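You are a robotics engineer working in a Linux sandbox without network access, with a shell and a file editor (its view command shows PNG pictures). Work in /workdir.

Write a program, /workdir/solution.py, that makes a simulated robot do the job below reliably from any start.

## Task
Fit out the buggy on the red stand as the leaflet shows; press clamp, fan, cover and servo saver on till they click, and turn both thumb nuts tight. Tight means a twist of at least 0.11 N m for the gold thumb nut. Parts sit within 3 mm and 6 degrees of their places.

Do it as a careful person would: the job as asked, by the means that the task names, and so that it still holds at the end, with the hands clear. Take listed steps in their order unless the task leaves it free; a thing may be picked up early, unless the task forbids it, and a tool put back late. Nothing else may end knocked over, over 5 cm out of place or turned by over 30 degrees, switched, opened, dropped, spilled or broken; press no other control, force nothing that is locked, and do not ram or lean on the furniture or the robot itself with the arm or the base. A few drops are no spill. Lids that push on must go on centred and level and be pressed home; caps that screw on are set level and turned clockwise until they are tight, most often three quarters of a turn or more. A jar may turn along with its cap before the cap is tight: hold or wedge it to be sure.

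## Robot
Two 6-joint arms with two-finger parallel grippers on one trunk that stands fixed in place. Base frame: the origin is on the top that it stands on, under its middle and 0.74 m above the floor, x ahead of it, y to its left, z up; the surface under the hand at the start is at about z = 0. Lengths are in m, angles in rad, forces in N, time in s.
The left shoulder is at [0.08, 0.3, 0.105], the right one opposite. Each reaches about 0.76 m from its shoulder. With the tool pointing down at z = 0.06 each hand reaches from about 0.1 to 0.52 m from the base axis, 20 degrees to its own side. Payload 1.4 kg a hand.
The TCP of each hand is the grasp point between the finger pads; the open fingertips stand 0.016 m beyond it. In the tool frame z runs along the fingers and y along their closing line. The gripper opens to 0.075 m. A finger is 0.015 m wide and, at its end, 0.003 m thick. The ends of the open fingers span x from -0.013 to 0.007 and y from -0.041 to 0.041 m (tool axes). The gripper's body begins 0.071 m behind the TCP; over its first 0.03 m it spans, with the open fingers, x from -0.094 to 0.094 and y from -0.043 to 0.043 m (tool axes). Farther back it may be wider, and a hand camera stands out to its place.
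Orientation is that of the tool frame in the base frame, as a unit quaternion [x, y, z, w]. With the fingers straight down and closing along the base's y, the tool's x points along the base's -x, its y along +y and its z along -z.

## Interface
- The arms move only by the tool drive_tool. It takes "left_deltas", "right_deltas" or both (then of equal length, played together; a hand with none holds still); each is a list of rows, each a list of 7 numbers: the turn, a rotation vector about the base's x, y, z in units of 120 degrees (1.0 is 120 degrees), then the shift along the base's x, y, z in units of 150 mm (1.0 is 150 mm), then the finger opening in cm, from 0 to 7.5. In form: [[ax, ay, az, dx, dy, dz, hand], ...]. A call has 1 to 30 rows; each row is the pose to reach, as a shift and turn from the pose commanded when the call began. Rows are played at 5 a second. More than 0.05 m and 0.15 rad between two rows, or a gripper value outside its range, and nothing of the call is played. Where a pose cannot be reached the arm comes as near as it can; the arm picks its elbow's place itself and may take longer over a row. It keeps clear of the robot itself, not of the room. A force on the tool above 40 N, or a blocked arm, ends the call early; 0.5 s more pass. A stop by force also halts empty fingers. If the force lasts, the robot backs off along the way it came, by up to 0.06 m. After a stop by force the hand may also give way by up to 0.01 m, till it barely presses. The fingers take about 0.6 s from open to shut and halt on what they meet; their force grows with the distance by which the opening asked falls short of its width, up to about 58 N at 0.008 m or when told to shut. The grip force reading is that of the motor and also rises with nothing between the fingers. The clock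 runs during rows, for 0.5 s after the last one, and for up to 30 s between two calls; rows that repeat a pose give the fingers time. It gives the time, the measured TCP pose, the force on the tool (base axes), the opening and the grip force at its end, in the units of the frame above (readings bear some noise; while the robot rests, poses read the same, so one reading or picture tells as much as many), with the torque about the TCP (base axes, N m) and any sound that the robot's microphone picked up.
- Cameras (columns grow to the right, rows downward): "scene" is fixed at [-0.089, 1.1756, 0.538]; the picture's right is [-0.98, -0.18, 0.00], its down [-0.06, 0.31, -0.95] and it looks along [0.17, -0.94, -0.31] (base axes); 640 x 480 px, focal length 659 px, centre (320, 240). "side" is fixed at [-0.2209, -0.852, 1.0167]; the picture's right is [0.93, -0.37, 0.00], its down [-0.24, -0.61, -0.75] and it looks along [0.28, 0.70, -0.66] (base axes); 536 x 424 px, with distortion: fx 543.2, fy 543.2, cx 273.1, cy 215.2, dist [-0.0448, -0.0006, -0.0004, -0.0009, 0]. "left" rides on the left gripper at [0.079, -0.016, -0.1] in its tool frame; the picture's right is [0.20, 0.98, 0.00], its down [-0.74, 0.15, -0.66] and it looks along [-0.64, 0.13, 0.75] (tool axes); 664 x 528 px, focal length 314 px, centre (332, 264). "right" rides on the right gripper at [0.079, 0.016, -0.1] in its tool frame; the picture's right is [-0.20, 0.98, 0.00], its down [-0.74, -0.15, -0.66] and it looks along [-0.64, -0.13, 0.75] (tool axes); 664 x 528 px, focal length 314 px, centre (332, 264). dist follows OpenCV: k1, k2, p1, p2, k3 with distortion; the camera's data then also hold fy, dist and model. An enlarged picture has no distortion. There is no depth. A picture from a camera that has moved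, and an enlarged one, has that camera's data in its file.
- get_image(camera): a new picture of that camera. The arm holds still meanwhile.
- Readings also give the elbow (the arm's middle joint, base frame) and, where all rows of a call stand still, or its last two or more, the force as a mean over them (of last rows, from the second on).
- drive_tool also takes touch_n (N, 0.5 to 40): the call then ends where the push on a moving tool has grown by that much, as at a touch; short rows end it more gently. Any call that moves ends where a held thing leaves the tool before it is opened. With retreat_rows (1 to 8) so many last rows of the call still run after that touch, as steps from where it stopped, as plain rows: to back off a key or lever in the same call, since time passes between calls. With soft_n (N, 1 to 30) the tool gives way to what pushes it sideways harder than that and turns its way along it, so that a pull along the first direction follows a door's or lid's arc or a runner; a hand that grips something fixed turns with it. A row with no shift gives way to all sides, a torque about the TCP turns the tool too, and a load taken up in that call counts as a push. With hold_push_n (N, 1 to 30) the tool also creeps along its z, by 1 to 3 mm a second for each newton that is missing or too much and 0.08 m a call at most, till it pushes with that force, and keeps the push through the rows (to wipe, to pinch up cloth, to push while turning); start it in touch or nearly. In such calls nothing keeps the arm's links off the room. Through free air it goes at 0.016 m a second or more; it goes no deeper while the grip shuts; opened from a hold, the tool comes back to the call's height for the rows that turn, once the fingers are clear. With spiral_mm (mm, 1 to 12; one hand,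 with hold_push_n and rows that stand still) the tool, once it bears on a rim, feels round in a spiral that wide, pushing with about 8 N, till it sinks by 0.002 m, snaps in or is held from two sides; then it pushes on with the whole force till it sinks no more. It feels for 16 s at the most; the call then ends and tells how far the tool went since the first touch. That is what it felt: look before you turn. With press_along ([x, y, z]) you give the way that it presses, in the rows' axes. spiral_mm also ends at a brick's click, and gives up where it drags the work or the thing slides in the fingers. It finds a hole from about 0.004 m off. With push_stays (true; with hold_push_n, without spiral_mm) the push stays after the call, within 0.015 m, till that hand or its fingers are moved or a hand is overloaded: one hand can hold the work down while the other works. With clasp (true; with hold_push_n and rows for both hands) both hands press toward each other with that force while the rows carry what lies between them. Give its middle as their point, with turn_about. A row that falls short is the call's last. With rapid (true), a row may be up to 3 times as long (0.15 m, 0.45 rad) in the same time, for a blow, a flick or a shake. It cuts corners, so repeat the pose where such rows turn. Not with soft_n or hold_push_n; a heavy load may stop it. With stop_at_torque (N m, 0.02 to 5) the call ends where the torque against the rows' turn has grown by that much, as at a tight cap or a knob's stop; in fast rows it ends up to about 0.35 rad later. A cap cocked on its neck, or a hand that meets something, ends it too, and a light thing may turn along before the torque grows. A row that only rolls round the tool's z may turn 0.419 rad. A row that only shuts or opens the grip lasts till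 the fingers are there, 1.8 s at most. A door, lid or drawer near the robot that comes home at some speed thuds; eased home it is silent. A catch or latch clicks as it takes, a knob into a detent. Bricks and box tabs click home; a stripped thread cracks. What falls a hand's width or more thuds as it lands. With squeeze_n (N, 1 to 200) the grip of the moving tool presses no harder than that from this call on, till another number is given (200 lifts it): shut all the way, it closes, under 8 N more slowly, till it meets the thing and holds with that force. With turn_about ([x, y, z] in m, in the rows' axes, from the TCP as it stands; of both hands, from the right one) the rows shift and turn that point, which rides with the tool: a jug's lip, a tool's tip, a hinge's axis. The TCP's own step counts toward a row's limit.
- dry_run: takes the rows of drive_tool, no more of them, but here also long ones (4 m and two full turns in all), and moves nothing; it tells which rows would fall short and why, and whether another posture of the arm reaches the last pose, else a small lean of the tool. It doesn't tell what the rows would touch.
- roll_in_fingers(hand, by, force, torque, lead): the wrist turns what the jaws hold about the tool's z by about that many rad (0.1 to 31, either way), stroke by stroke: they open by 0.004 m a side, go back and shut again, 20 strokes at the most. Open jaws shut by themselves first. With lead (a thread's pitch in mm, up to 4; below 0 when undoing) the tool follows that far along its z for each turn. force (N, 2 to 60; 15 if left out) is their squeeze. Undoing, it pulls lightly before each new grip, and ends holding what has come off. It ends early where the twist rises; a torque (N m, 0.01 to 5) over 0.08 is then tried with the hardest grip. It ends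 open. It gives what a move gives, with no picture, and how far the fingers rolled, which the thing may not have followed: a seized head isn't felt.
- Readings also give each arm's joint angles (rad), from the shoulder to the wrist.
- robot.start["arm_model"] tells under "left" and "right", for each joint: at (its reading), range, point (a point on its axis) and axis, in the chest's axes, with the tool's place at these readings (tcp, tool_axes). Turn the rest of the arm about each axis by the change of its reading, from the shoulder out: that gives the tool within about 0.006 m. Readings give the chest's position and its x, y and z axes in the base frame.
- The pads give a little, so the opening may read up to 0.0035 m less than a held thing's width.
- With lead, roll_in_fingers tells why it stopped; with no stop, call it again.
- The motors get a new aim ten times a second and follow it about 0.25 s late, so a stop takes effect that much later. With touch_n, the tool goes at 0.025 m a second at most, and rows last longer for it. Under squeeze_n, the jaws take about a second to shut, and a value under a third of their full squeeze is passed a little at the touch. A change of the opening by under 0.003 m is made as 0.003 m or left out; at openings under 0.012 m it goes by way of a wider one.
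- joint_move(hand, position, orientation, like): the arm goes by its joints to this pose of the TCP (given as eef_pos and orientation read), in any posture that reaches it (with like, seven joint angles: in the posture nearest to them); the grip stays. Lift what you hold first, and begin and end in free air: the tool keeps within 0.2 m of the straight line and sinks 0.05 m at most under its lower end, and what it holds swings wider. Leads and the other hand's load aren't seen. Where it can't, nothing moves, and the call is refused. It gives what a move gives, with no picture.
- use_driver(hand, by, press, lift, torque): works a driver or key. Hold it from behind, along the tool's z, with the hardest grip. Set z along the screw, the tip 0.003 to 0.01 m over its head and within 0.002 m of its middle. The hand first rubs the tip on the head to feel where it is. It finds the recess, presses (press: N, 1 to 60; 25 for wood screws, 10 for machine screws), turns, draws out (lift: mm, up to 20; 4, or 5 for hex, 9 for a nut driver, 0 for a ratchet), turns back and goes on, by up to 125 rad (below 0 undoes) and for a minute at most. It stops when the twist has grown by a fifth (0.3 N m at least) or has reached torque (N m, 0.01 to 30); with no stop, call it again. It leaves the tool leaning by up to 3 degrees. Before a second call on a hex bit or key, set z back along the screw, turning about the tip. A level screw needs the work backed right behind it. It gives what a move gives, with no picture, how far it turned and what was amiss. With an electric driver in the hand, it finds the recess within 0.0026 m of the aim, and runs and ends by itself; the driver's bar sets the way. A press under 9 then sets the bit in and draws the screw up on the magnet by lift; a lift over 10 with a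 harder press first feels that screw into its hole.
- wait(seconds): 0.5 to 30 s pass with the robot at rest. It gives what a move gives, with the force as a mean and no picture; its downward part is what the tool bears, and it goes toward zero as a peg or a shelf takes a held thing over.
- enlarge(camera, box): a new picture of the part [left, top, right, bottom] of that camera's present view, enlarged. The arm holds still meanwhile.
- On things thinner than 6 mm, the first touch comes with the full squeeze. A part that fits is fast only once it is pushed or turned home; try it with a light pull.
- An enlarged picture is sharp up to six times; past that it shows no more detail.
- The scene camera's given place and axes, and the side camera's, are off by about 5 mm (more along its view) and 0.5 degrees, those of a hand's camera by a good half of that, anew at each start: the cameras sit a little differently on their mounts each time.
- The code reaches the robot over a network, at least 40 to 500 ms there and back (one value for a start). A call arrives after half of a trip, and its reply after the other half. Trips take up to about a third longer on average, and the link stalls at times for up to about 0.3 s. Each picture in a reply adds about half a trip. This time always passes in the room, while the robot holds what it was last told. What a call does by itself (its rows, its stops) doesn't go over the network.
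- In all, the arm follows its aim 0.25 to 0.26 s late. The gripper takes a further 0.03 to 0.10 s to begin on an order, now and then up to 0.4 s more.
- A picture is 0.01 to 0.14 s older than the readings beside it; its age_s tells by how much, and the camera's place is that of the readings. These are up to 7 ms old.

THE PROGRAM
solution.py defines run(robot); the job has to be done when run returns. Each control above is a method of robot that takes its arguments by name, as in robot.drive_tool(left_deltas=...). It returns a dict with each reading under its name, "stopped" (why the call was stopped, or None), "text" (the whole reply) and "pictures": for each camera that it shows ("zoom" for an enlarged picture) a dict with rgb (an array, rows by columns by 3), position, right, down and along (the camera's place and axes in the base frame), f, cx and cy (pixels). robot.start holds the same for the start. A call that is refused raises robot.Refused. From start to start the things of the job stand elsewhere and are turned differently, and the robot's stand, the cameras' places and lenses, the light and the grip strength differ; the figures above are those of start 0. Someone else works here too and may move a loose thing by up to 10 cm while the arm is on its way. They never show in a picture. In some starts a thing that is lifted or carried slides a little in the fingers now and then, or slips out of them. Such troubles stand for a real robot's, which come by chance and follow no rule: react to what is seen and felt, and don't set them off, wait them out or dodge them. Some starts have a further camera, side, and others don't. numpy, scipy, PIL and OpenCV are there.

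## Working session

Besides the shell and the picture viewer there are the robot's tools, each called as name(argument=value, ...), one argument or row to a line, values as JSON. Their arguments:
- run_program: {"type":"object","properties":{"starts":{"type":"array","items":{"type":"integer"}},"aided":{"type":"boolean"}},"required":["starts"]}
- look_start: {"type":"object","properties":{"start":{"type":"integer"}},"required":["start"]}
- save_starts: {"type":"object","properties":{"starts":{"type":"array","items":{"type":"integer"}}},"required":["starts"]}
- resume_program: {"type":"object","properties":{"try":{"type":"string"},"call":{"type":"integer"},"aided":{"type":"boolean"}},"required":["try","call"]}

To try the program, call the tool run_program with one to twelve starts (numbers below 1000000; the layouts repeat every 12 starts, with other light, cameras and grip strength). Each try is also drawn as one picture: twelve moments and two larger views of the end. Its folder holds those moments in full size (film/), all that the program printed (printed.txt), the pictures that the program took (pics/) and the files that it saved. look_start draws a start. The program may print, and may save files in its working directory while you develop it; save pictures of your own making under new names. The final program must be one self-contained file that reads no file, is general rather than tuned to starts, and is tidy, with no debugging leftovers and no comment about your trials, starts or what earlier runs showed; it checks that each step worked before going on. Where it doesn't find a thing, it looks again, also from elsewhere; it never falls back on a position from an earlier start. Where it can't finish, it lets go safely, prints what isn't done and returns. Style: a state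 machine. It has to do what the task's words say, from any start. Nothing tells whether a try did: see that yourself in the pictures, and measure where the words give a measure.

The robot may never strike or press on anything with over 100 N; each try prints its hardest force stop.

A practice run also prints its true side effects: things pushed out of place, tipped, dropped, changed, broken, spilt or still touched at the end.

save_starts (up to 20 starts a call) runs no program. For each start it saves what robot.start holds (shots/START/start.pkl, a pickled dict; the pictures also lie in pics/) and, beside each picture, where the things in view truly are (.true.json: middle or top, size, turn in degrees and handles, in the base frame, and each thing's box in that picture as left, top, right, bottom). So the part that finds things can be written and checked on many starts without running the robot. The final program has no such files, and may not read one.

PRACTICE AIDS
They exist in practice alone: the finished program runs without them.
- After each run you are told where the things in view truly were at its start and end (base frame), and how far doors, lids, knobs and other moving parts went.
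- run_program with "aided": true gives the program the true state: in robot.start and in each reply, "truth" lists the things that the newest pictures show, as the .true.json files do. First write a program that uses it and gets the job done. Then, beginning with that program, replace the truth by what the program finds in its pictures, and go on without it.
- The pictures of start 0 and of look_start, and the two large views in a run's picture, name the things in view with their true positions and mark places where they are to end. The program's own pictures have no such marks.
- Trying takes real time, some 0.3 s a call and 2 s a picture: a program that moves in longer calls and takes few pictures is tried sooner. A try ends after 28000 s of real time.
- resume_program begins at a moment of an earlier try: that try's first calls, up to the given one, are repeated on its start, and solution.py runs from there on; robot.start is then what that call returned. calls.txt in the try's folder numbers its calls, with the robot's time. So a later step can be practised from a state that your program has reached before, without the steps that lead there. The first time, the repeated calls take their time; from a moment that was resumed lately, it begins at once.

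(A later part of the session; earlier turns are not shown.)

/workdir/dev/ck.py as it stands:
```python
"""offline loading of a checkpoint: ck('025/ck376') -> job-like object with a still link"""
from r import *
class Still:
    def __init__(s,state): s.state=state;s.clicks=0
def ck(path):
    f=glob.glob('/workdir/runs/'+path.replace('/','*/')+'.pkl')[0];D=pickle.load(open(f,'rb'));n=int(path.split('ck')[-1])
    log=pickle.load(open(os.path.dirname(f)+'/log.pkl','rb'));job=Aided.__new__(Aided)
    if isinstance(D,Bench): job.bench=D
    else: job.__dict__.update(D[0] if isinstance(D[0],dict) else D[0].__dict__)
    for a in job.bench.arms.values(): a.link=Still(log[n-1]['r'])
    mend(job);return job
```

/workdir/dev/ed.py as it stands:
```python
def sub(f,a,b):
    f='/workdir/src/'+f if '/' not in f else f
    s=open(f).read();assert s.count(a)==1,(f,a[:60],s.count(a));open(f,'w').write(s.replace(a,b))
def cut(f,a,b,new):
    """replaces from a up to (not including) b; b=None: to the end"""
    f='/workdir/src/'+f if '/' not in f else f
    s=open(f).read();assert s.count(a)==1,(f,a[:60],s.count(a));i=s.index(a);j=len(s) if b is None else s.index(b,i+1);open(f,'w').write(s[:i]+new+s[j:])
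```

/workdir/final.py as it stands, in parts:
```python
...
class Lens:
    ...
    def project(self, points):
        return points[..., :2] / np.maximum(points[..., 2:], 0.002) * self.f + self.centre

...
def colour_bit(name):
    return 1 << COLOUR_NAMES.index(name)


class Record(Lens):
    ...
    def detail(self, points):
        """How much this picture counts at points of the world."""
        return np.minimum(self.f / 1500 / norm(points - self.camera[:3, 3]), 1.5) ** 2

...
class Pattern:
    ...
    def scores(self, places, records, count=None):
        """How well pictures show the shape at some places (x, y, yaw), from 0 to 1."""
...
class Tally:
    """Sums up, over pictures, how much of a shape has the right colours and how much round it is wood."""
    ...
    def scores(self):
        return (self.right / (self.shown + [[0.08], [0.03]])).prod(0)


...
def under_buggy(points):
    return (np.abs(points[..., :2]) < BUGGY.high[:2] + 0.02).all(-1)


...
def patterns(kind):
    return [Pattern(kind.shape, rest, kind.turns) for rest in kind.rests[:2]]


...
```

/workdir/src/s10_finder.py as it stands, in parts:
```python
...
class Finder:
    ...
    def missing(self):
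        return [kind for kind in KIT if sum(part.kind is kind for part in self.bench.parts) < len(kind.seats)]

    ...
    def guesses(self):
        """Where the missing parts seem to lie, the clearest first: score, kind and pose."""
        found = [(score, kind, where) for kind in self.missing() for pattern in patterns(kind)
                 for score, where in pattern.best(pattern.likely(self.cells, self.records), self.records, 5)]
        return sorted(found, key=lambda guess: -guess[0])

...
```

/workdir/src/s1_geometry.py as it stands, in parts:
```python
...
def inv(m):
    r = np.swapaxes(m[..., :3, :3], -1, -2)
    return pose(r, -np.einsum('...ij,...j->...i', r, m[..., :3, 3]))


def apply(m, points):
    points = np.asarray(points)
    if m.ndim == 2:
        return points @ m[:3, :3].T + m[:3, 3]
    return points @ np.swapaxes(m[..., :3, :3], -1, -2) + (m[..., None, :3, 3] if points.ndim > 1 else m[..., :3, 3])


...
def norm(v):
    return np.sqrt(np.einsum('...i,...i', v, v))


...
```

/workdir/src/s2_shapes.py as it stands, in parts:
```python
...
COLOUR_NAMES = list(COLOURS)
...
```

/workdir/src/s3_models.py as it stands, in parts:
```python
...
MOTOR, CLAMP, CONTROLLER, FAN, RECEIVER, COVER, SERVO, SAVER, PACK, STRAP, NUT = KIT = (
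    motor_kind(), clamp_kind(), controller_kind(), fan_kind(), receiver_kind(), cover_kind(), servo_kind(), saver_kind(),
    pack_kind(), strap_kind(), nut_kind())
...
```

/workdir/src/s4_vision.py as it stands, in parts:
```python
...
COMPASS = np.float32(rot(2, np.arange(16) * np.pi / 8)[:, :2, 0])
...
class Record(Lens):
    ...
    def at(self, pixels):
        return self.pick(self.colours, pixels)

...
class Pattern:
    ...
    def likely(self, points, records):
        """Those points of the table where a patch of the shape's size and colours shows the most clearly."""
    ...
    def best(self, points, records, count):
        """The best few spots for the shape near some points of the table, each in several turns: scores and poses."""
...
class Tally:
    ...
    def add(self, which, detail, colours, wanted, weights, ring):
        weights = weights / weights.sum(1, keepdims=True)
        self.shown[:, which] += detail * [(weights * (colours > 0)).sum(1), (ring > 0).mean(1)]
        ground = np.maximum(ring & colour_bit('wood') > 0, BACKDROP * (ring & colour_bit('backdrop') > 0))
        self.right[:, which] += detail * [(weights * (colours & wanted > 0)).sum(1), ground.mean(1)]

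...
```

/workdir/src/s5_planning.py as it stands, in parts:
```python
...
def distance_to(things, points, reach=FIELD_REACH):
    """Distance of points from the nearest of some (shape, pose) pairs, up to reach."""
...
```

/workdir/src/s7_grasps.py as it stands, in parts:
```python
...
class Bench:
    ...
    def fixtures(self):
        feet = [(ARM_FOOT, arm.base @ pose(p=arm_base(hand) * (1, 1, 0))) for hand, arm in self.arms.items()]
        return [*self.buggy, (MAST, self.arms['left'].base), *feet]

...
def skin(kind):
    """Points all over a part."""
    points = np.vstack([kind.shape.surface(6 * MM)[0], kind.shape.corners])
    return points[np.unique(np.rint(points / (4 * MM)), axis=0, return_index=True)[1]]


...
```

```bash
cd /workdir && cat src/s10_finder.py; cat dev/p3.py
```

```text
from s9_handling import *  # DEV
from devtruth import judge  # DEV

# ----------------------------------------------------------------------------------------------------------------------
# The table: how high unknown things may stand on it
# ----------------------------------------------------------------------------------------------------------------------
CELL = 0.008


class Table:
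    def __init__(self, base):
        """Till the table is seen, all ahead of the arms' feet counts as piled up, and more so towards the back."""
        grid = np.stack(np.meshgrid(np.arange(-0.16, 0.8, CELL), np.arange(-0.85, 0.9, CELL), 0, indexing='ij'), -1)[:, :, 0]
        ahead = grid[..., 0]
        self.base, self.corner, self.cells = base, grid[0, 0], apply(base, grid)
        self.heights = np.where(ahead > 0.14, np.clip(0.12 + 2.2 * (ahead - 0.47), 0.12, 0.5), 0)
        self.bare, self.beyond = np.zeros((2,) + ahead.shape, bool)
        reach = np.min([norm((grid - arm_base(hand))[..., :2]) for hand in HANDS], 0)
        self.within_reach = self.cells[(ahead > -0.05) & (reach < 0.62)]

    def clutter(self):
        solid = np.where(self.heights < 0.025, ndimage.grey_opening(self.heights, (3, 3)), self.heights)
        return Relief(self.corner, CELL, solid), self.base

    def lower(self, cells, heights):
        self.heights[cells] = np.minimum(self.heights[cells], heights)
        vars(self).pop('clutter', None)

    def carve(self, record):
        """Nothing stands where the line of sight to bare wood passes."""
        wood = cv2.erode(np.uint8(record.colours & colour_bit('wood') > 0), np.ones((5, 5)))
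        _, labels, sizes, _ = cv2.connectedComponentsWithStats(wood)
        wood = (sizes[labels, cv2.CC_STAT_AREA] > 1200) & (labels > 0)
        seen, up = np.float32(apply(inv(record.camera), self.cells)), np.float32(record.camera[2, :3])
        self.bare |= record.pick(wood, record.project(seen), False)
        cells, levels = self.heights > 0, np.arange(0, record.camera[2, 3], CELL, dtype=np.float32)
        free = record.pick(wood, record.project(seen[cells, None] + levels[:, None] * up), False)
        self.lower(cells, np.where(free, levels, np.inf).min(1))

    def trim(self):
        """Nothing stands beyond the table's edges."""
        ends = [np.nonzero(self.bare.sum(axis) > 5)[0][[0, -1]] for axis in (1, 0)]
        self.beyond[:] = True
        self.beyond[tuple(slice(first + 2, last - 1) for first, last in ends)] = False
        self.lower(self.beyond, 0)

    def lean_back(self):
        """The wall that seems to stand behind the buggy is the leaflet's easel, which leans back by 30 degrees."""
        deep = ndimage.binary_opening(self.heights > 0.1, np.ones((10, 1)))
        fronts, columns = deep.argmax(0), np.arange(deep.shape[1])
        middle = (np.abs(self.cells[fronts, columns, 1]) < 0.13) & deep.any(0)
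        if middle.sum() > 20:
            line = np.polyval(stats.siegelslopes(fronts[middle], columns[middle]), columns)
            runs = ndimage.label(ndimage.binary_closing(deep.any(0) & (fronts > line - 2.5), np.ones(8)))[0]
            depth = (np.arange(len(deep))[:, None] - line) * CELL
            easel = (runs == np.median(runs[middle])) & (runs > 0) & (depth > -2 * CELL)
            self.lower(easel, np.clip(0.02 + 1.8 * depth[easel], 0.015, 0.3))

    def is_off(self, points):
        """Whether points lie beyond the table's edges."""
        index = (apply(inv(self.base), points) - self.corner)[..., :2] / CELL
        return ndimage.map_coordinates(np.uint8(self.beyond), np.moveaxis(index, -1, 0), order=0, mode='nearest') > 0

    def backdrop(self, record):
        """Marks what shows beyond the table's edges, where no wood can be seen round a part."""
        pixels = np.stack(np.meshgrid(*[np.arange(0, size, 4) + 1.5 for size in record.size]), -1)
        rays = record.rays(pixels) @ record.camera[:3, :3].T
        off = self.is_off(record.camera[:3, 3] + rays * record.camera[2, 3] / np.maximum(-rays[..., 2:], 0.01))
        off = cv2.resize(np.uint8(off), record.size.tolist(), interpolation=cv2.INTER_NEAREST)
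        record.colours = record.colours | off * (record.colours > 0) * np.int32(colour_bit('backdrop'))

    def account_for(self, shape, where, margin):
        """A known thing is no clutter."""
        local = apply(inv(where), self.cells + Z * apply(where, shape.middle)[2])
        cells = norm(np.maximum(np.maximum(shape.low - local, local - shape.high), 0)) < margin
        self.bare |= cells
        self.lower(cells, 0)

    def openness(self, points):
        """How far the bare table reaches round some points."""
        index = (apply(inv(self.base), points) - self.corner)[:, :2].T / CELL
        return ndimage.map_coordinates(ndimage.distance_transform_edt(ndimage.binary_closing(self.bare)), index, order=1) * CELL


# ----------------------------------------------------------------------------------------------------------------------
# Finding the buggy and the parts
# ----------------------------------------------------------------------------------------------------------------------
SMALL_LENS = Lens(LENS[2] / 3, LENS[:2] / 3, np.int32(LENS[:2] / 1.5))
KIT_RANGE, PROOF = 0.46, 0.38


@functools.cache
def buggy_marks():
    """Points of each of the buggy's telling colours that show from above."""
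    points, normals, colours = BUGGY.surface(10 * MM)
    eye, random = 10 * Z, np.random.default_rng(0)
    shown = (normals[:, 2] > 0.7) & (BUGGY.cast(eye, unit(points - eye).T)[0] * (norm(points - eye) - 0.001) < 1)
    return {name: np.float32(random.choice(points[shown & (colours == COLOUR_NAMES.index(name))], 30))
            for name in ('blue', 'stand', 'black', 'plate')}


def buggy_guess(record, cells, random):
    """The pose on the table at which a picture shows all the buggy's colours best, after its score."""
    gaps = {name: cv2.distanceTransform(np.uint8(record.colours & colour_bit(name) == 0), cv2.DIST_L2, 3).clip(0, 999)
            for name in buggy_marks()}
    places = np.c_[random.choice(cells, 40000)[:, :2], random.uniform(0, 2 * np.pi, 40000)]
    for leeway in (0.05, 0.035, 0.02, 0.012, 0.012):
        local, scores = np.float32(inv(record.camera) @ flat(places[:, 0], places[:, 1], 0, places[:, 2])), 1
        for name, marks in buggy_marks().items():
            nearness = np.where(record.colours > 0, np.exp(-(gaps[name] / (leeway * record.f)) ** 2), 0.3)
            scores = scores * record.pick(nearness, record.project(apply(local, marks)), 0.3).mean(1)
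        best = places[np.argsort(-scores)[:150]]
        places = (best[:, None] + random.normal(size=(150, 40, 3)) * leeway * np.array([0.25, 0.25, 2.5])).reshape(-1, 3)
    return scores.max(), flat(*best[0, :2], 0, best[0, 2])


def find_buggy(bench):
    """Looks down on one stretch of the table after another; gives an arm that has seen the buggy, and the buggy's pose."""
    for (ahead, aside), arm in itertools.product(((0.3, 0.15), (0.3, 0.35), (0.3, 0), (0.42, 0.2), (0.2, 0.5)), bench.arms.values()):
        target = np.array([ahead, aside * SIDE[arm.hand], 0])
        patch = bench.table.within_reach[norm(bench.table.within_reach - target) < 0.2][::7]
        _, able, q = best_view(bench, [arm], patch, np.ones(len(patch)), [0.34, 0.38], [60, 70, 80], 0.05)
        if able:
            bench.travel(arm, q, OPEN)
            sight = arm.look()
            record = Record(sight.views[0], sight.camera, bench.screens(sight.camera, sight.views[0], arm, sight.q))
            score, where = buggy_guess(record, bench.table.within_reach, bench.random)
            note('buggy guess', arm.hand, score, where[:2, 3] * 1000, yaw_of(where) / DEG)  # DEV
            if score > 0.14:
                return arm, where
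    raise Trouble('the buggy is not to be seen')


def under_buggy(points):
    return (np.abs(points[..., :2]) < BUGGY.high[:2] + 0.02).all(-1)


@functools.cache
def patterns(kind):
    return [Pattern(kind.shape, rest, kind.turns) for rest in kind.rests[:2]]


def clearness(camera, lens, screened, points):
    """How well points show in a picture, from 0 to 1."""
    seen = apply(inv(camera), points)
    steepness = (camera[2, 3] - points[:, 2]) / norm(seen)
    return (1 - lens.pick(screened, lens.project(seen), 1)) * np.clip(2.4 - 4 * norm(seen), 0, 1) * (0.6 + 0.4 * steepness)


def best_view(bench, arms, points, worth, distances, elevations, margin=0.03):
    """The arm and the posture from which the most of some points show, and the worth of those that do."""
    targets, choices = bench.random.choice(points, 200, p=worth / worth.sum()), [(0, 0, None, None)]
    for arm in arms:
        for q in free_views(bench, arm, targets, distances, elevations, margin, 60):
            camera = arm.tool(q) @ arm.mount
            gain = worth @ clearness(camera, SMALL_LENS, bench.screens(camera, SMALL_LENS, arm, q), points)
            choices.append((gain / (4 + joint_span(q - arm.q)), gain, arm, q))
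    return max(choices, key=lambda choice: choice[0])[1:]


class Finder:
    """Looks over the table for the parts that are not accounted for."""

    def __init__(self, bench):
        self.bench, cells = bench, bench.table.within_reach
        self.cells = cells[(norm(cells) < KIT_RANGE) & (BUGGY.distance(cells.T) > 0.005)]
        self.forget()

    def forget(self, near=None):
        """Begins anew, as things have moved; they are looked for first near a given point."""
        self.records, self.inspected, self.looks = [], [], np.zeros(len(self.cells))
        self.interest = np.ones(len(self.cells)) if near is None else 0.3 + 8 * np.exp(-(norm(self.cells - near * (1, 1, 0)) / 0.12) ** 2)

    def missing(self):
        return [kind for kind in KIT if sum(part.kind is kind for part in self.bench.parts) < len(kind.seats)]

    def record(self, sight, view):
        screened = self.bench.screens(sight.camera, view, sight.arm, sight.q)
        record = Record(view, sight.camera, cv2.dilate(screened, np.ones((5, 5))))
        self.bench.table.backdrop(record)
        return record

    def trim(self):
        self.bench.table.trim()
        self.bench.table.lean_back()
        on_table = ~self.bench.table.is_off(self.cells)
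        self.cells, self.looks, self.interest = self.cells[on_table], self.looks[on_table], self.interest[on_table]
        for record in self.records:
            self.bench.table.backdrop(record)

    def keep(self, sight):
        record = self.record(sight, sight.views[0])
        self.records.append(record)
        self.looks += clearness(record.camera, record, np.uint8(record.colours == 0), self.cells + Z * 0.006)
        self.bench.table.carve(record)

    def visit(self, arm, q, detail=None):
        self.bench.travel(arm, q, OPEN)
        sight = arm.look([None] if detail is None else [None, zoom_on(arm, detail)])
        fit_buggy(self.bench, sight)
        self.keep(sight)
        return sight

    def explore(self, least, enough=1.8):
        """Takes the view that shows the most of what has been seen the least; tells whether there was one worth taking."""
        worth = self.interest * np.maximum(1 - self.looks / enough, 0) ** 2
        worth *= np.where(under_buggy(self.cells), 5, 1)
        if not worth.any():
            return False
        gain, arm, q = best_view(self.bench, self.bench.arms.values(), self.cells[worth > 0] + Z * 0.006, worth[worth > 0],
                                 [0.2, 0.26, 0.33, 0.42], [15, 22, 30, 45, 60, 75, 88])
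        note('explore', gain, worth.sum())  # DEV
        if gain > least:
            self.visit(arm, q)
        return gain > least

    def has_room(self, kind, where):
        """Whether a part could lie there, for all that is known."""
        things = self.bench.fixtures() + [part.thing for part in self.bench.parts]
        return distance_to(things, apply(where, skin(kind)[::3])).min() > -0.004

    def guesses(self):
        """Where the missing parts seem to lie, the clearest first: score, kind and pose."""
        found = [(score, kind, where) for kind in self.missing() for pattern in patterns(kind)
                 for score, where in pattern.best(pattern.likely(self.cells, self.records), self.records, 5)]
        return sorted(found, key=lambda guess: -guess[0])

    def follow_up(self, least, tries, proof):
        """Has a close look at each guess that is clear enough, unless that spot has had its tries."""
        before = list(self.inspected)
        for score, kind, where in self.guesses():
            middle = apply(where, kind.shape.middle)
            had, fresh = [sum(norm(middle - spot) < 0.015 for spot in spots) for spots in (before, self.inspected[len(before):])]
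            if score > least and kind in self.missing() and had < tries and not fresh and self.has_room(kind, where):
                self.inspected.append(middle)
                note('guess', kind.name, score, middle[:2] * 1000)  # DEV
                self.inspect(kind, where, proof)

    def inspect(self, kind, where, proof=PROOF):
        """Looks closely at a spot where a part may lie, and adds what lies there to the bench if that is clear enough.

        Less than the full proof will do only under the buggy, where a part never shows as a whole.
        """
        points = apply(where, skin(kind))[::5]
        distances = np.array([0.15, 0.19, 0.24]) + kind.shape.radius / 2
        _, arm, q = best_view(self.bench, self.bench.arms.values(), points, np.ones(len(points)), distances, [15, 25, 35, 50, 65])
        if arm:
            score, part = self.identify(self.visit(arm, q, corners_round(kind, where, 0.025)), Part(kind, where))
            note('identified', score, part and part.kind.name)  # DEV
            if part and score > (proof if under_buggy(part.middle) else PROOF):
                self.bench.parts.append(part)
                self.bench.table.account_for(*part.thing, 0.012 + 0.5 * part.kind.shape.high[2])

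    def identify(self, sight, guess):
        """The missing part that a close view shows best near a guess, after its score."""
        records = [self.record(sight, sight.views[-1])]
        near = self.cells[norm(self.cells - guess.middle * (1, 1, 0)) < 0.012 + guess.kind.shape.radius / 6]
        found = sorted([(score, kind, where) for kind in self.missing() for pattern in patterns(kind)
                        for score, where in pattern.best(near, records, 1) if self.has_room(kind, where)], key=lambda f: -f[0])
        found = [f for f in found[:6] if f[0] > max(0.2, 0.7 * found[0][0])]
        pattern = max(patterns(guess.kind), key=lambda pattern: pattern.rest[2, :3] @ guess.where[2, :3])
        place = np.r_[guess.middle[:2], yaw_of(guess.where @ inv(pattern.rest))]
        best = 0, None
        for score, kind, where in found + [(pattern.scores(place[None], records)[0], guess.kind, guess.where)]:
            part = Part(kind, where)
            if np.sqrt(score) > best[0]:
                fit = fit_part(self.bench, sight, part, [0.004, 0.004, 0.001, 0.006, 0.006, 0.15], 0.015)
                part.where = resting(kind, sight.camera @ fit.where)
                judge(part, score, fit)  # DEV
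                best = max(best, (np.sqrt(score) * fit.score * min(1, fit.points / 60), part), key=lambda choice: choice[0])
        return best
from ck import *
from x import true_parts
job=ck('038_start48/ck506');b=job.bench;f=job.finder
log=pickle.load(open('/workdir/runs/038_start48/log.pkl','rb'))
w=flat(.005,.146,0,(-146+90)*DEG);P=apply(w,skin(RECEIVER))[::4]
near=norm(f.cells-w[:3,3])<.012
print('looks',f.looks[near].round(1),'records',len(f.records),'rounds',job.rounds)
for i,r in enumerate(f.records):
    c=r.pick(r.colours,r.project(apply(inv(r.camera),P)),0)
    if (c>0).mean()>.05: print(i,(r.camera[:3,3]*1000).round(),'free',(c>0).mean().round(2),'purple',((c&colour_bit('purple'))>0).mean().round(2))
for p in patterns(RECEIVER): print(p.scores(np.array([[.005,.146,-56*DEG]]),f.records),[(round(s,2),(x[:2,3]*1000).round()) for s,x in p.best(p.likely(f.cells,f.records),f.records,5)])
```

```bash
cd /workdir && grep -n "class Pattern" -A90 src/s4_vision.py; cd dev; python p3.py
```

```text
127:class Pattern:
128-    """Coloured points on a shape as it rests on the table. Pictures should show these colours, and wood round them."""
129-
130-    def __init__(self, shape, rest, turns=1):
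131-        points, normals, colours = shape.surface(np.clip(shape.radius / 7, 3 * MM, 12 * MM))
132-        self.rest = shifted(rest, -apply(rest, shape.middle) * (1, 1, 0))
133-        points, normals, corners = apply(self.rest, points), normals @ rest[:3, :3].T, apply(self.rest, shape.corners)
134-        chances = (normals[:, 2] + 0.5).clip(0) * (colours != COLOUR_NAMES.index('any')) / np.bincount(colours)[colours] ** 0.7
135-        shown = np.random.default_rng(0).choice(len(points), min(300, np.count_nonzero(chances)), False, chances / chances.sum())
136-        self.points, self.normals, self.bits = np.float32(points[shown]), np.float32(normals[shown]), 1 << colours[shown]
137-        self.hull = np.float32(corners[np.unique((corners @ ball('any', 1, 0)[1].T).argmax(0))])
138-        self.middle, self.reach = apply(self.rest, shape.middle), norm(corners - corners.mean(0)).max()
139-        self.yaws = np.arange(24 // turns if rest[2, 2] > 0.9 else 24) * 15 * DEG
140-
141-    def scores(self, places, records, count=None):
142-        """How well pictures show the shape at some places (x, y, yaw), from 0 to 1."""
143-        poses, middles = flat(places[:, 0], places[:, 1], 0, places[:, 2]), places * (1, 1, 0) + self.middle
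144-        tally = Tally(len(places))
145-        shown = np.array([record.detail(middles) * record.inside(record.project(apply(inv(record.camera), middles)), -0.2 * record.f)
146-                          for record in records])
147-        for record, detail in zip(records, shown):
148-            near = np.nonzero(detail > 0.12 * shown.max(0))[0]
149-            local = np.float32(inv(record.camera) @ poses[near])
150-            eyes = np.float32(inv(local)[:, :3, 3] - self.middle)
151-            corners = record.project(apply(local, self.hull))
152-            outmost = np.take_along_axis(corners, (corners @ COMPASS.T).argmax(1)[..., None], 1)
153-            ring = (outmost + np.roll(outmost, 1, 1)) / 2 + (COMPASS + np.roll(COMPASS, 1, 0)) * (0.0025 * record.f / norm(eyes))[:, None, None]
154-            tally.add(near, detail[near], record.at(record.project(apply(local, self.points[:count]))),
155-                      self.bits[:count], np.maximum(unit(eyes) @ self.normals[:count].T, 0), record.at(ring))
156-        return tally.scores()
157-
158-    def likely(self, points, records):
159-        """Those points of the table where a patch of the shape's size and colours shows the most clearly."""
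160-        tally, bits = Tally(len(points)), np.bitwise_or.reduce(self.bits)
161-        for record in records:
162-            seen = apply(inv(record.camera), points + 0.7 * self.middle)
163-            pixels = record.project(seen)[:, None]
164-            ring = pixels + COMPASS[::2] * (self.reach * record.f / norm(seen))[:, None, None]
165-            tally.add(slice(None), record.detail(points), record.at(pixels), bits, np.ones((1, 1)), record.at(ring))
166-        scores = tally.scores()
167-        return points[np.argsort(-scores)[:min(200, np.count_nonzero(scores > 0.15))]]
168-
169-    def best(self, points, records, count):
170-        """The best few spots for the shape near some points of the table, each in several turns: scores and poses."""
171-        places = np.column_stack([np.repeat(points[:, :2], len(self.yaws), 0), np.tile(self.yaws, len(points))])
172-        scores = np.concatenate([self.scores(some, records, 70) for some in np.array_split(places, len(places) // 4000 + 1)])
173-        random, found, step = np.random.default_rng(0), [], 0.003 + self.reach / 20
174-        for _ in range(count):
175-            if scores.max(initial=0) < 0.05:
176-                break
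177-            near = norm(places[:, :2] - places[scores.argmax(), :2]) < 0.6 * self.reach
178-            sectors = np.rint(wrap(places[:, 2] - places[scores.argmax(), 2]) / (60 * DEG)) % 6
179-            tried = places[[np.argmax((scores + 1) * near * (sectors == sector)) for sector in np.unique(sectors)]]
180-            scores[near] = 0
181-            points = self.points[:20] + tried[0] * (1, 1, 0)
182-            telling = sorted(records, key=lambda record: -record.shows(points))[:8]
183-            for spread in np.array([1, 0.8, 0.6, 0.4, 0.3, 0.2])[:, None] * (step, step, 0.13):
184-                tried = tried[:, None] + random.normal(size=(30, 3)) * spread * np.linspace(0, 1.3, 30)[:, None]
185-                rated = self.scores(tried.reshape(-1, 3), telling).reshape(len(tried), -1)
186-                tried = tried[np.arange(len(tried)), rated.argmax(1)]
187-            found += zip(rated.max(1), flat(tried[:, 0], tried[:, 1], 0, tried[:, 2]) @ self.rest)
188-        return found
189-
190-
191-BACKDROP = 0.5
192-
193-
194-class Tally:
195-    """Sums up, over pictures, how much of a shape has the right colours and how much round it is wood."""
196-
197-    def __init__(self, count):
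198-        self.shown, self.right = np.zeros((2, 2, count))
199-
200-    def add(self, which, detail, colours, wanted, weights, ring):
201-        weights = weights / weights.sum(1, keepdims=True)
202-        self.shown[:, which] += detail * [(weights * (colours > 0)).sum(1), (ring > 0).mean(1)]
203-        ground = np.maximum(ring & colour_bit('wood') > 0, BACKDROP * (ring & colour_bit('backdrop') > 0))
204-        self.right[:, which] += detail * [(weights * (colours & wanted > 0)).sum(1), ground.mean(1)]
205-
206-    def scores(self):
207-        return (self.right / (self.shown + [[0.08], [0.03]])).prod(0)
208-
209-
210-class Outline:
211-    """Points on the visible edges of a shape, with the change of colour that is expected across each."""
212-
213-    def __init__(self, view, shape, where, others=(), count=500):
214-        self.view = view
215-        ends = shape.corners[shape.edges]
216-        facing = np.einsum('ijk,ik->ij', shape.normals, inv(where)[:3, 3] - ends[:, 0]) > 0
217-        seen = apply(where, ends)
looks [3.9 4.8 4.8 4.5 4.6 3.9 5.5] records 86 rounds 7
13 [ 97. 398. 247.] free 0.68 purple 0.46
23 [-361. -244.   70.] free 0.96 purple 0.18
24 [-171.  511.  183.] free 1.0 purple 0.39
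31 [ 17. 265. 236.] free 0.32 purple 0.29
37 [163. -55. 192.] free 0.14 purple 0.07
45 [-273. -218.   96.] free 0.43 purple 0.07
46 [-157.  -16.  138.] free 0.18 purple 0.07
52 [-189.  192.  231.] free 0.14 purple 0.11
57 [-383. -237.  101.] free 0.54 purple 0.25
58 [-180.  379.  202.] free 0.71 purple 0.32
62 [-45. 324.  78.] free 1.0 purple 0.61
72 [-49. 325. 107.] free 1.0 purple 0.5
73 [193. 374. 182.] free 0.46 purple 0.29
74 [221. 223. 238.] free 0.29 purple 0.21
75 [168. 386. 243.] free 0.18 purple 0.14
[0.3712] [(np.float64(0.28), array([236., 197.])), (np.float64(0.26), array([231., 193.])), (np.float64(0.26), array([232., 193.])), (np.float64(0.24), array([235., 190.])), (np.float64(0.26), array([240., 195.])), (np.float64(0.26), array([241., 196.])), (np.float64(0.19), array([-80., 201.])), (np.float64(0.22), array([-76., 200.])), (np.float64(0.2), array([-76., 205.])), (np.float64(0.2), array([-73., 201.])), (np.float64(0.26), array([-76., 206.])), (np.float64(0.2), array([-86., 202.])), (np.float64(0.2), array([254., 343.])), (np.float64(0.17), array([254., 345.])), (np.float64(0.15), array([246., 339.])), (np.float64(0.14), array([253., 340.])), (np.float64(0.15), array([248., 337.])), (np.float64(0.2), array([253., 343.])), (np.float64(0.2), array([230., 111.])), (np.float64(0.18), array([233., 108.])), (np.float64(0.19), array([235.,  96.])), (np.float64(0.18), array([241., 115.])), (np.float64(0.16), array([235., 119.])), (np.float64(0.19), array([229., 101.])), (np.float64(0.2), array([ 236., -204.])), (np.float64(0.18), array([ 239., -205.])), (np.float64(0.19), array([ 238., -201.])), (np.float64(0.16), array([ 232., -196.])), (np.float64(0.18), array([ 230., -201.])), (np.float64(0.18), array([ 232., -200.]))]
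```

```bash
cd /workdir/dev && cat >> p3.py <<'E'
p=patterns(RECEIVER)[0];points=f.cells
tally,bits=Tally(len(points)),np.bitwise_or.reduce(p.bits)
print([n for n in COLOUR_NAMES if bits&colour_bit(n)])
for record in f.records:
    seen=apply(inv(record.camera),points+0.7*p.middle);pixels=record.project(seen)[:,None]
    ring=pixels+COMPASS[::2]*(p.reach*record.f/norm(seen))[:,None,None]
    tally.add(slice(None),record.detail(points),record.at(pixels),bits,np.ones((1,1)),record.at(ring))
s=tally.scores();print((s>.15).sum(),np.sort(-s)[[0,50,100,200,400]]);print(s[near],(tally.right/tally.shown)[:,near],tally.shown[:,near])
u=under_buggy(points);print(u.sum(),np.sort(-s[u])[:40]);print((points[u][np.argsort(-s[u])[:20],:2]*1000).round().T)
print([(q.kind.name,(q.middle*1000).round()) for q in b.parts])
E
python p3.py | tail -14; grep -n "def receiver_kind" -A10 ../src/s3_models.py
```

```text
73 [193. 374. 182.] free 0.46 purple 0.29
74 [221. 223. 238.] free 0.29 purple 0.21
75 [168. 386. 243.] free 0.18 purple 0.14
[0.3712] [(np.float64(0.28), array([236., 197.])), (np.float64(0.26), array([231., 193.])), (np.float64(0.26), array([232., 193.])), (np.float64(0.24), array([235., 190.])), (np.float64(0.26), array([240., 195.])), (np.float64(0.26), array([241., 196.])), (np.float64(0.19), array([-80., 201.])), (np.float64(0.22), array([-76., 200.])), (np.float64(0.2), array([-76., 205.])), (np.float64(0.2), array([-73., 201.])), (np.float64(0.26), array([-76., 206.])), (np.float64(0.2), array([-86., 202.])), (np.float64(0.2), array([254., 343.])), (np.float64(0.17), array([254., 345.])), (np.float64(0.15), array([246., 339.])), (np.float64(0.14), array([253., 340.])), (np.float64(0.15), array([248., 337.])), (np.float64(0.2), array([253., 343.])), (np.float64(0.2), array([230.,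 111.])), (np.float64(0.18), array([233., 108.])), (np.float64(0.19), array([235.,  96.])), (np.float64(0.18), array([241., 115.])), (np.float64(0.16), array([235., 119.])), (np.float64(0.19), array([229., 101.])), (np.float64(0.2), array([ 236., -204.])), (np.float64(0.18), array([ 239., -205.])), (np.float64(0.19), array([ 238., -201.])), (np.float64(0.16), array([ 232., -196.])), (np.float64(0.18), array([ 230., -201.])), (np.float64(0.18), array([ 232., -200.]))]
['black', 'purple', 'white']
979 [-0.9428 -0.5772 -0.4395 -0.3445 -0.2586]
[0.0239 0.1092 0.2825 0.0569 0.1847 0.2571 0.4108] [[0.1449 0.5801 0.766  0.3176 0.6961 0.5728 1.    ]
 [0.1703 0.1938 0.3785 0.1853 0.2736 0.4611 0.4227]] [[3.4939 3.9443 4.0939 3.3129 3.6229 3.9452 3.8618]
 [3.2656 3.4162 4.6492 2.9913 3.4705 4.4105 3.6431]]
1099 [-0.8922 -0.8746 -0.8658 -0.8365 -0.8247 -0.7706 -0.7135 -0.7119 -0.7034 -0.6418 -0.6402 -0.6364 -0.6335 -0.6159 -0.6142 -0.6105 -0.6032 -0.5805 -0.5799 -0.5757 -0.5492
 -0.5442 -0.5409 -0.5387 -0.5253 -0.5125 -0.5011 -0.4938 -0.4791 -0.4674 -0.4649 -0.4622 -0.4581 -0.4527 -0.4515 -0.4434 -0.4395 -0.4275 -0.426  -0.4206]
[[  63.   63.   63.  -32.   63.   63.  -49.  -41.  -88.  -96.   -2.   63.    6.  -80.  -80.   63.   -2.    6.   14.  -88.]
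 [   2.   -6.   10.  -94.  -14.   26.   82.   82. -174. -175.  170.  -30.  162. -174. -166.   18.  162.  170.  162. -166.]]
[('strap', array([ -86., -229.,    7.])), ('cover', array([-86., 207.,  10.])), ('clamp', array([ 30., -68.,  76.])), ('thumb nut', array([ 30., 252.,   6.])), ('speed controller', array([ 32., -18.,  54.])), ('servo saver', array([ 87., 219.,   8.])), ('fan', array([ 32., -17.,  68.])), ('motor', array([ 35., -69.,  62.])), ('servo', array([-252.,   85.,   20.])), ('pack', array([-133., -128.,   12.])), ('thumb nut', array([ -16., -127.,    6.]))]
113:def receiver_kind():
114-    shape = Shape([rounded('purple', 36, 24, (0, 16), 0.9), block('white', (-16.1, 5), 20.2, (15.5, 16.1)),
115-                   block('black', (7.5, 15.5), 19, (15.5, 16.1))])
116-    grips = [(0, 36, spots([0], (0, -7, 7), (7, 5))), (90, 24, spots((0, -12, 12), [0], (7, 5)))]
117-    return Kind('receiver', shape, [(32, 31, DECK)], grips, 4, corner=(18, 12))
118-
119-
120-def cover_kind():
121-    grips = [(0, 45.6, spots([0], (0, -11, 11), [7])), (90, 33.6, spots((0, -16, 16), [0], [7]))]
122-    shape = Shape([rounded('clear', 45.4, 33.4, (0, 19), 1.2)])
123-    return Kind('cover', shape, [(32, 31, DECK)], grips, 7.5, 16, 2, (-21, -15), (0, 0, 19))/workdir/dev/p3.py:19: RuntimeWarning: invalid value encountered in divide
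  s=tally.scores();print((s>.15).sum(),np.sort(-s)[[0,50,100,200,400]]);print(s[near],(tally.right/tally.shown)[:,near],tally.shown[:,near])
```

```bash
cd /workdir/dev && grep -n "COLOUR_NAMES\|def colour_bit" -A2 ../src/s2_shapes.py ../src/s4_vision.py | head -30; python - <<'E'
from ed import *
cut('s4_vision.py',"    def likely(self, points, records):","    def best(self, points, records, count):",'''    def likely(self, points, records):
        """Those points of the table where a patch of the shape's size and colours, or of its bright ones, shows clearly."""
        bits = np.bitwise_or.reduce(self.bits)
        tallies = {wanted: Tally(len(points)) for wanted in (bits, bits & ~(colour_bit('black') | colour_bit('white')))}
        for record in records:
            seen = apply(inv(record.camera), points + 0.7 * self.middle)
            pixels = record.project(seen)[:, None]
            ring = record.at(pixels + COMPASS[::2] * (self.reach * record.f / norm(seen))[:, None, None])
            for wanted, tally in tallies.items():
                tally.add(slice(None), record.detail(points), record.at(pixels), wanted, np.ones((1, 1)), ring)
        chosen = [np.argsort(-scores)[:min(count, np.count_nonzero(scores > least))]
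                  for scores, count, least in zip(map(Tally.scores, tallies.values()), (200, 50), (0.15, 0.05))]
        return points[np.union1d(chosen[0], chosen[-1])]

''')
sub('s10_finder.py','''        things = self.bench.fixtures() + [part.thing for part in self.bench.parts]
        return distance_to(things, apply(where, skin(kind)[::3])).min() > -0.004
''','''        things, middle = self.bench.fixtures() + [part.thing for part in self.bench.parts], apply(where, kind.shape.middle)
        return (distance_to(things, apply(where, skin(kind)[::3])).min() > -0.004
                and all(norm((part.middle - middle) * (1, 1, 0.5)) > 0.014 for part in self.bench.parts))
''')
sub('s10_finder.py','''        found = [(score, kind, where) for kind in self.missing() for pattern in patterns(kind)
                 for score, where in pattern.best(pattern.likely(self.cells, self.records), self.records, 5)]
''','''        taken = [part.thing for part in self.bench.parts] + self.bench.fixtures()
        cells = self.cells[distance_to(taken, self.cells + Z * 0.004) > 0.003]
        found = [(score, kind, where) for kind in self.missing() for pattern in patterns(kind)
                 for score, where in pattern.best(pattern.likely(cells, self.records), self.records, 5)]
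''')
E
cat > p3.py <<'E'
from ck import *
job=ck('038_start48/ck506');b=job.bench;f=job.finder
print([(round(s,2),k.name,(x[:2,3]*1000).round()) for s,k,x in f.guesses()[:10]])
E
python p3.py; cat u3.py; cat both.sh
```

```text
../src/s2_shapes.py:13:COLOUR_NAMES = list(COLOURS)
../src/s2_shapes.py-14-FIELD_REACH = 0.08
../src/s2_shapes.py-15-
--
../src/s2_shapes.py:98:        self.colour = np.array([COLOUR_NAMES.index(colour) for colour, _ in solids])
../src/s2_shapes.py-99-        self.solids = [np.array(corners, float) * MM for _, corners in solids]
../src/s2_shapes.py-100-        self.corners = np.vstack(self.solids)
--
../src/s2_shapes.py:180:    colour, thing = np.full(len(rays), COLOUR_NAMES.index('wood')), np.full(len(rays), -1)
../src/s2_shapes.py-181-    for k, (shape, where) in enumerate(things):
../src/s2_shapes.py-182-        middle = apply(where, shape.middle)
--
../src/s4_vision.py:83:def colour_bit(name):
../src/s4_vision.py:84:    return 1 << COLOUR_NAMES.index(name)
../src/s4_vision.py-85-
../src/s4_vision.py-86-
--
../src/s4_vision.py:134:        chances = (normals[:, 2] + 0.5).clip(0) * (colours != COLOUR_NAMES.index('any')) / np.bincount(colours)[colours] ** 0.7
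../src/s4_vision.py-135-        shown = np.random.default_rng(0).choice(len(points), min(300, np.count_nonzero(chances)), False, chances / chances.sum())
../src/s4_vision.py-136-        self.points, self.normals, self.bits = np.float32(points[shown]), np.float32(normals[shown]), 1 << colours[shown]
--
../src/s4_vision.py:239:        unknown = colour == COLOUR_NAMES.index('any')
../src/s4_vision.py-240-        keep &= ~(unknown & (thing == 0)).any(0) & (colour[0] == colour[2]) & (colour[1] == colour[3])
../src/s4_vision.py:241:        keep &= (colour[0] != colour[1]) | ((normal[0] * normal[1]).sum(1) < 0.8) & (colour[0] != COLOUR_NAMES.index('black'))
../src/s4_vision.py-242-        self.contrast = COLOUR_FEATURES[colour[1]] - COLOUR_FEATURES[colour[0]]
../src/s4_vision.py-243-        self.plain = (colour[0] == colour[1]) | unknown.any(0)
[(np.float64(0.39), 'receiver', array([  4., 147.])), (np.float64(0.38), 'receiver', array([ -1., 149.])), (np.float64(0.33), 'receiver', array([  0., 154.])), (np.float64(0.32), 'receiver', array([  4., 155.])), (np.float64(0.32), 'receiver', array([ -0., 151.])), (np.float64(0.32), 'receiver', array([  1., 148.])), (np.float64(0.28), 'receiver', array([236., 197.])), (np.float64(0.26), 'receiver', array([231., 193.])), (np.float64(0.26), 'receiver', array([240., 195.])), (np.float64(0.26), 'receiver', array([232., 193.]))]
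"""u3.py 'list of checkpoints' : the guesses from the survey's records, against the truth"""
from ck import *
from g1 import truth_of,HID
import s4_vision
for path in eval(sys.argv[1]):
    job=ck(path);F=job.finder;st=int(path.split('start')[1].split('/')[0]);job.bench.parts=[];F.records=F.records[:25];F.trim()
    T=true_parts(truth_of(st%12),st)+([(NUT,inv(BB(st))@flat(*HID[st%12]))] if st%12 in HID else [])
    t=time.time();G=F.guesses();t=time.time()-t;seen=[];out=[];hit=set()
    for score,kind,w in G:
        m=apply(w,kind.shape.middle)
        if score<.2 or any(k is kind and norm(m-x)<.015 for k,x in seen) or not F.has_room(kind,w): continue
        seen.append((kind,m));n=[i for i,(k,x) in enumerate(T) if norm((apply(x,k.shape.middle)-m)[:2])<.015+k.shape.radius/4]
        true=[i for i in n if T[i][0] is kind]
        if true and true[0] in hit: continue
        hit|=set(true);out.append(f"{kind.name[:3]+kind.name[-1]}{score*100:.0f}"+('' if true else '~' if n else f'!({m[0]*1000:.0f},{m[1]*1000:.0f})'))
    print(st,f'{t:.0f}s',' '.join(out),'| none:',[k.name for i,(k,x) in enumerate(T) if i not in hit],flush=True)
#!/bin/bash
# both.sh script evenlist oddlist [args]
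cd /workdir; s=$1; a=$2; b=$3; shift 3
python dev/$s "$a" "$@" > /tmp/a.txt 2>&1 & python dev/$s "$b" "$@" > /tmp/b.txt 2>&1; wait; cat /tmp/a.txt /tmp/b.txt | sed -E 's/\[ +/[/g; s/\. +/ /g; s/\.\]/]/g' | cut -c1-170
```

```bash
cd /workdir && sed -n 1,150p src/s3_models.py | sed -n 48,150p; sed -n 84,125p src/s2_shapes.py; cat dev/st.py
```

```text
# The kit. A part's frame has the buggy's axes once the part is seated, and its origin in the underside.
# ----------------------------------------------------------------------------------------------------------------------
class Kind:
    """A sort of part.

    seats: where its origin belongs. base: the kind that it sits on. turns: how often it looks the same in a full turn.
    grips: for each way to pinch it, the heading of the closing line, the width and the spots where the fingertips may end.
    pinches: more such ways, which serve only to move it about on the table.
    entry: how far above its seat it comes level with anything that may stop it.
    rim: how far above its seat it rests where it has missed its tray, stud or cradle.
    corner: the corner of its underside, where it goes into a tray; negative where it goes over one, 0 where it is round.
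    button: where it is pressed till it clicks. rests: how it may lie on the table. weight: in N.
    drop: how far above its seat it is let go, where the fingers have no room further down.
    """

    def __init__(self, name, shape, seats, grips, rim, entry=None, turns=1, corner=None, button=None, base=None,
                 rests=(np.eye(4),), weight=0.2, drop=0, pinches=()):
        self.name, self.shape, self.turns, self.base, self.weight = name, shape, turns, base, weight
        self.seats, self.rests = [pose(p=np.array(seat) * MM) for seat in seats], np.array(rests)
        self.grips, self.pinches = [[(heading * DEG, width * MM, np.array(places) * MM) for heading, width, places in ways]
                                    for ways in (grips, pinches)]
        self.rim, self.entry, self.drop = rim * MM, (entry or rim) * MM, drop * MM
        self.button, self.corner = [None if v is None else np.array(v) * MM for v in (button, corner)]
        self.alike = flat(0, 0, 0, np.arange(turns) * 2 * np.pi / turns)


def spots(xs, ys, zs):
    return list(itertools.product(xs, ys, zs))


def motor_kind():
    axis = (0, 18)
    solids = [disc('silver', 0, 36, -23.4, 25, axis), disc('black', 0, 33.7, -26.4, -23.4, axis),
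              disc('silver', 0, 11.5, 25, 28.5, axis, 16), disc('gold', 0, 12, 31.2, 36.8, axis, 16)]
    shape = Shape(solids, [disc('any', 0, 3, 28.5, 31.2, axis, 8)])
    return Kind('motor', shape, [(29, -68, 44.5)], [(90, 36, spots((0, -10, 10, -19, 20), [0], [13]))], 9, 23,
                weight=1.6, drop=2.5)


def clamp_kind():
    angles = np.linspace(0, np.pi / 2, 6)
    half = [prism('red', [(r * np.cos(a), 3 + r * np.sin(a)) for r in (18.4, 21.9) for a in pair], 0, -12.9, 12.9)
            for pair in zip(angles, angles[1:])] + [block('red', 25.8, (18.4, 21.9), (0, 3))]
    fins = [block('red', 25.8, (y - 0.8, y + 0.8), (4 + np.sqrt(18.4 ** 2 - y ** 2), 33.7)) for y in range(-15, 16, 5)]
    grips = [(0, 25.8, spots([0], [0], [25])), (90, 43.8, spots((0, -5, 5), [0], (3.5, 6.5)))]
    rests = [np.eye(4)] + [pose(rot(1, -s * np.pi / 2), (0.017 * s, 0, 0.0129)) for s in (1, -1)]
    return Kind('clamp', Shape(mirrored(half, 1) + fins), [(30, -68, 59.5)], grips, 3, 21, 2, button=(0, 0, 33.7),
                rests=rests)


def controller_kind():
    grooves = [block('groove', 29, (k * 3.66 - 1.21, k * 3.66 + 1.21), (19, 19.7)) for k in range(-3, 4)]
    solids = [rounded('black', 34, 34, (0, 11.8), 0.6), block('orange', 34, 34, (11.8, 19.65)), *grooves,
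              *tray('orange', 0, 0, 29, 29, (19.65, 22.85), 1.8)]
    grips = [(0, 34, spots([0], (0, -11, 11), (9, 5))), (90, 34, spots((0, -11, 11), [0], (9, 5)))]
    return Kind('speed controller', Shape(solids), [(32, -17, DECK)], grips, 4, turns=2, corner=(17, 17), weight=0.5)


def fan_kind():
    shape = Shape([rounded('black', 28, 28, (0, 11.1), 1), disc('white', 2, 9.2, 10.8, 11.15, sides=20)])
    grips = [(0, 28, spots([0], (0, -9, 9), [5]))]
    return Kind('fan', shape, [(32, -17, DECK + 19.7)], grips, 3.2, turns=4, corner=(14, 14), button=(0, 0, 11),
                base='speed controller')


def receiver_kind():
    shape = Shape([rounded('purple', 36, 24, (0, 16), 0.9), block('white', (-16.1, 5), 20.2, (15.5, 16.1)),
                   block('black', (7.5, 15.5), 19, (15.5, 16.1))])
    grips = [(0, 36, spots([0], (0, -7, 7), (7, 5))), (90, 24, spots((0, -12, 12), [0], (7, 5)))]
    return Kind('receiver', shape, [(32, 31, DECK)], grips, 4, corner=(18, 12))


def cover_kind():
    grips = [(0, 45.6, spots([0], (0, -11, 11), [7])), (90, 33.6, spots((0, -16, 16), [0], [7]))]
    shape = Shape([rounded('clear', 45.4, 33.4, (0, 19), 1.2)])
    return Kind('cover', shape, [(32, 31, DECK)], grips, 7.5, 16, 2, (-21, -15), (0, 0, 19))


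def servo_kind():
    solids = [rounded('black', 39.9, 19.8, (0, 34.1), 1.1), block('band', 40, 19.9, (9.5, 21.2)),
              block('black', 54, 17.8, (26.5, 28.1)), block('white', (0, 18.2), 16.3, (34, 34.2)),
              disc('black', 2, 13.2, 34.1, 37.8, (-10.1, 0), 20), disc('gold', 2, 5.7, 37.8, 41, (-10.1, 0), 16)]
    grips = [(90, 20, spots((0, -11, 11), [0], (18, 12)))]
    return Kind('servo', Shape(solids), [(32, 76, DECK)], grips, 8.6, 25, corner=(20, 10), weight=0.5,
                pinches=[(90, 20, spots((-18, 18), [0], (18, 27))), (0, 54, spots([0], (0, -6, 6), [23]))])


def saver_kind():
    arm = prism('white', [(-5.2, 0), (5.2, 0), (3.1, 23.9), (-3.1, 23.9)], 2, 7.9, 11)
    shape = Shape([disc('white', 2, 15, 0, 11, sides=24), arm], [disc('any', 2, 5, 11, 17, (0, 20.5), 10)])
    grips = [(heading, 15, spots([0], [0], (3, 5))) for heading in (0, -20, 20)]
    pinches = [(heading, 15, spots([0], [0], [4])) for heading in (-38, 38)] + [(0, 7.5, spots([0], [17], [5]))]
    pinches += [(90, 31.4, spots([0], [8.2], [4]))]
    return Kind('servo saver', shape, [(22, 76, DECK + 38)], grips, 3.5, button=(0, 0, 11), base='servo', pinches=pinches)


def pack_kind():
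    section = [(s * (11.7 + 12 * np.cos(a)), 12 + 12 * np.sin(a)) for a in np.linspace(-1, 1, 9) * np.pi / 2 for s in (1, -1)]
    shape = Shape([prism('black', section, 1, -66.3, 66.3), block('label', 31, (-47.3, 36.3), (23.5, 24.1)),
                   block('white', 24.9, (-1.5, 33.8), (23.5, 24.15))])
    grips = [(0, 47, spots([0], (0, -12, 12, -24, 24), [9]))]
    return Kind('pack', shape, [(-36, 0, DECK)], grips, 7, corner=(0, 67.5), weight=3,
                pinches=[(0, 47, spots([0], (-36, 36, -47, 47, -58, 58), [9]))])
    def __init__(self, origin, step, heights):
        full = heights[..., None] > np.arange(int((heights.max() + FIELD_REACH) / step) + 2) * step + 1e-4
        values = np.float32(ndimage.distance_transform_edt(~full)) - np.float32(0.5)
        self.field = origin, step, np.minimum(values * np.float32(step), FIELD_REACH)
        self.low, self.high = origin, origin + np.array(full.shape) * step
        self.middle = (self.low + self.high) / 2


class Shape(Body):
    """Solids with their planes and edges. Those in `rough` hide and obstruct, but their edges are not looked for."""

    def __init__(self, solids, rough=()):
        self.exact = len(solids)
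        solids = list(solids) + list(rough)
        self.colour = np.array([COLOUR_NAMES.index(colour) for colour, _ in solids])
        self.solids = [np.array(corners, float) * MM for _, corners in solids]
        self.corners = np.vstack(self.solids)
        self.centres = np.array([(c.min(0) + c.max(0)) / 2 for c in self.solids])
        self.radii = np.array([norm(c - m).max() for c, m in zip(self.solids, self.centres)])
        self.low, self.high = self.corners.min(0), self.corners.max(0)
        self.middle, self.radius = (self.low + self.high) / 2, norm(self.high - self.low) / 2
        self.planes, edges, normals, first = [], [], [], 0
        for index, corners in enumerate(self.solids):
            hull = ConvexHull(corners)
            self.planes.append(hull.equations[np.unique(hull.equations.round(5) + 0.0, axis=0, return_index=True)[1]])
            for face, neighbours in enumerate(hull.neighbors if index < self.exact else ()):
                for k, other in enumerate(neighbours):
                    pair = hull.equations[[face, other], :3]
                    if other > face and pair[0] @ pair[1] < 0.99999:
                        edges.append(np.delete(hull.simplices[face], k) + first)
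                        normals.append(pair)
            first += len(corners)
        self.edges, self.normals = np.array(edges, int).reshape(-1, 2), np.array(normals).reshape(-1, 2, 3)
        self.sharp = (self.normals[:, 0] * self.normals[:, 1]).sum(1) < 0.8

    def cast(self, eye, rays):
        """For unit rays (columns) from a point: the inverse distance to the first solid (0 for none), its index and normal."""
        offsets = self.centres - eye
        touched = np.float32(offsets) @ rays > np.sqrt(np.maximum(norm(offsets) ** 2 - self.radii ** 2, 0), dtype=np.float32)[:, None]
        touched[norm(offsets) < self.radii] = True
        nearness, index, normal = np.zeros(rays.shape[1]), np.zeros(rays.shape[1], int), np.zeros((rays.shape[1], 3))
        for k in np.nonzero(touched.any(1))[0]:
"""statistics of the fits' errors by kind and situation: python st.py 038 [039..]"""
import sys,glob,re,numpy as np,collections
D=collections.defaultdict(list);num=lambda s:[float(v) for v in s.split()]
for r in sys.argv[1:]:
  for d in glob.glob(f'/workdir/runs/{r}_*'):
    L=open(d+'/out.txt').read().split('\n')
    for i,l in enumerate(L):
        m=re.search(r'truth (.*) at \[(.*?)\].*error \[(.*?)\] (\S+)',l)
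        if not m: continue
        p=L[i-1];k=m[1];at=num(m[2]);e=num(m[3])
        if np.abs(e).max()>8: continue
        if 'home?' in L[i+1]: w='check'
        elif ' buggy ' in p or ' load ' in p: w='hand'
        elif at[2]<30: w='table'
        else: w='base'
        if w=='table':
            q=re.search(r'\[(.*?)\]',p);D[k,'tableshift'].append(num(q[1]))
        D[k,w].append(e)
for w in('tableshift','table','hand','check','base'):
    print(w)
    for (k,v),e in sorted(D.items()):
        if v==w: e=np.array(e);print(f'  {k:17s}{len(e):3d}',e.mean(0).round(1),e.std(0).round(1))
```

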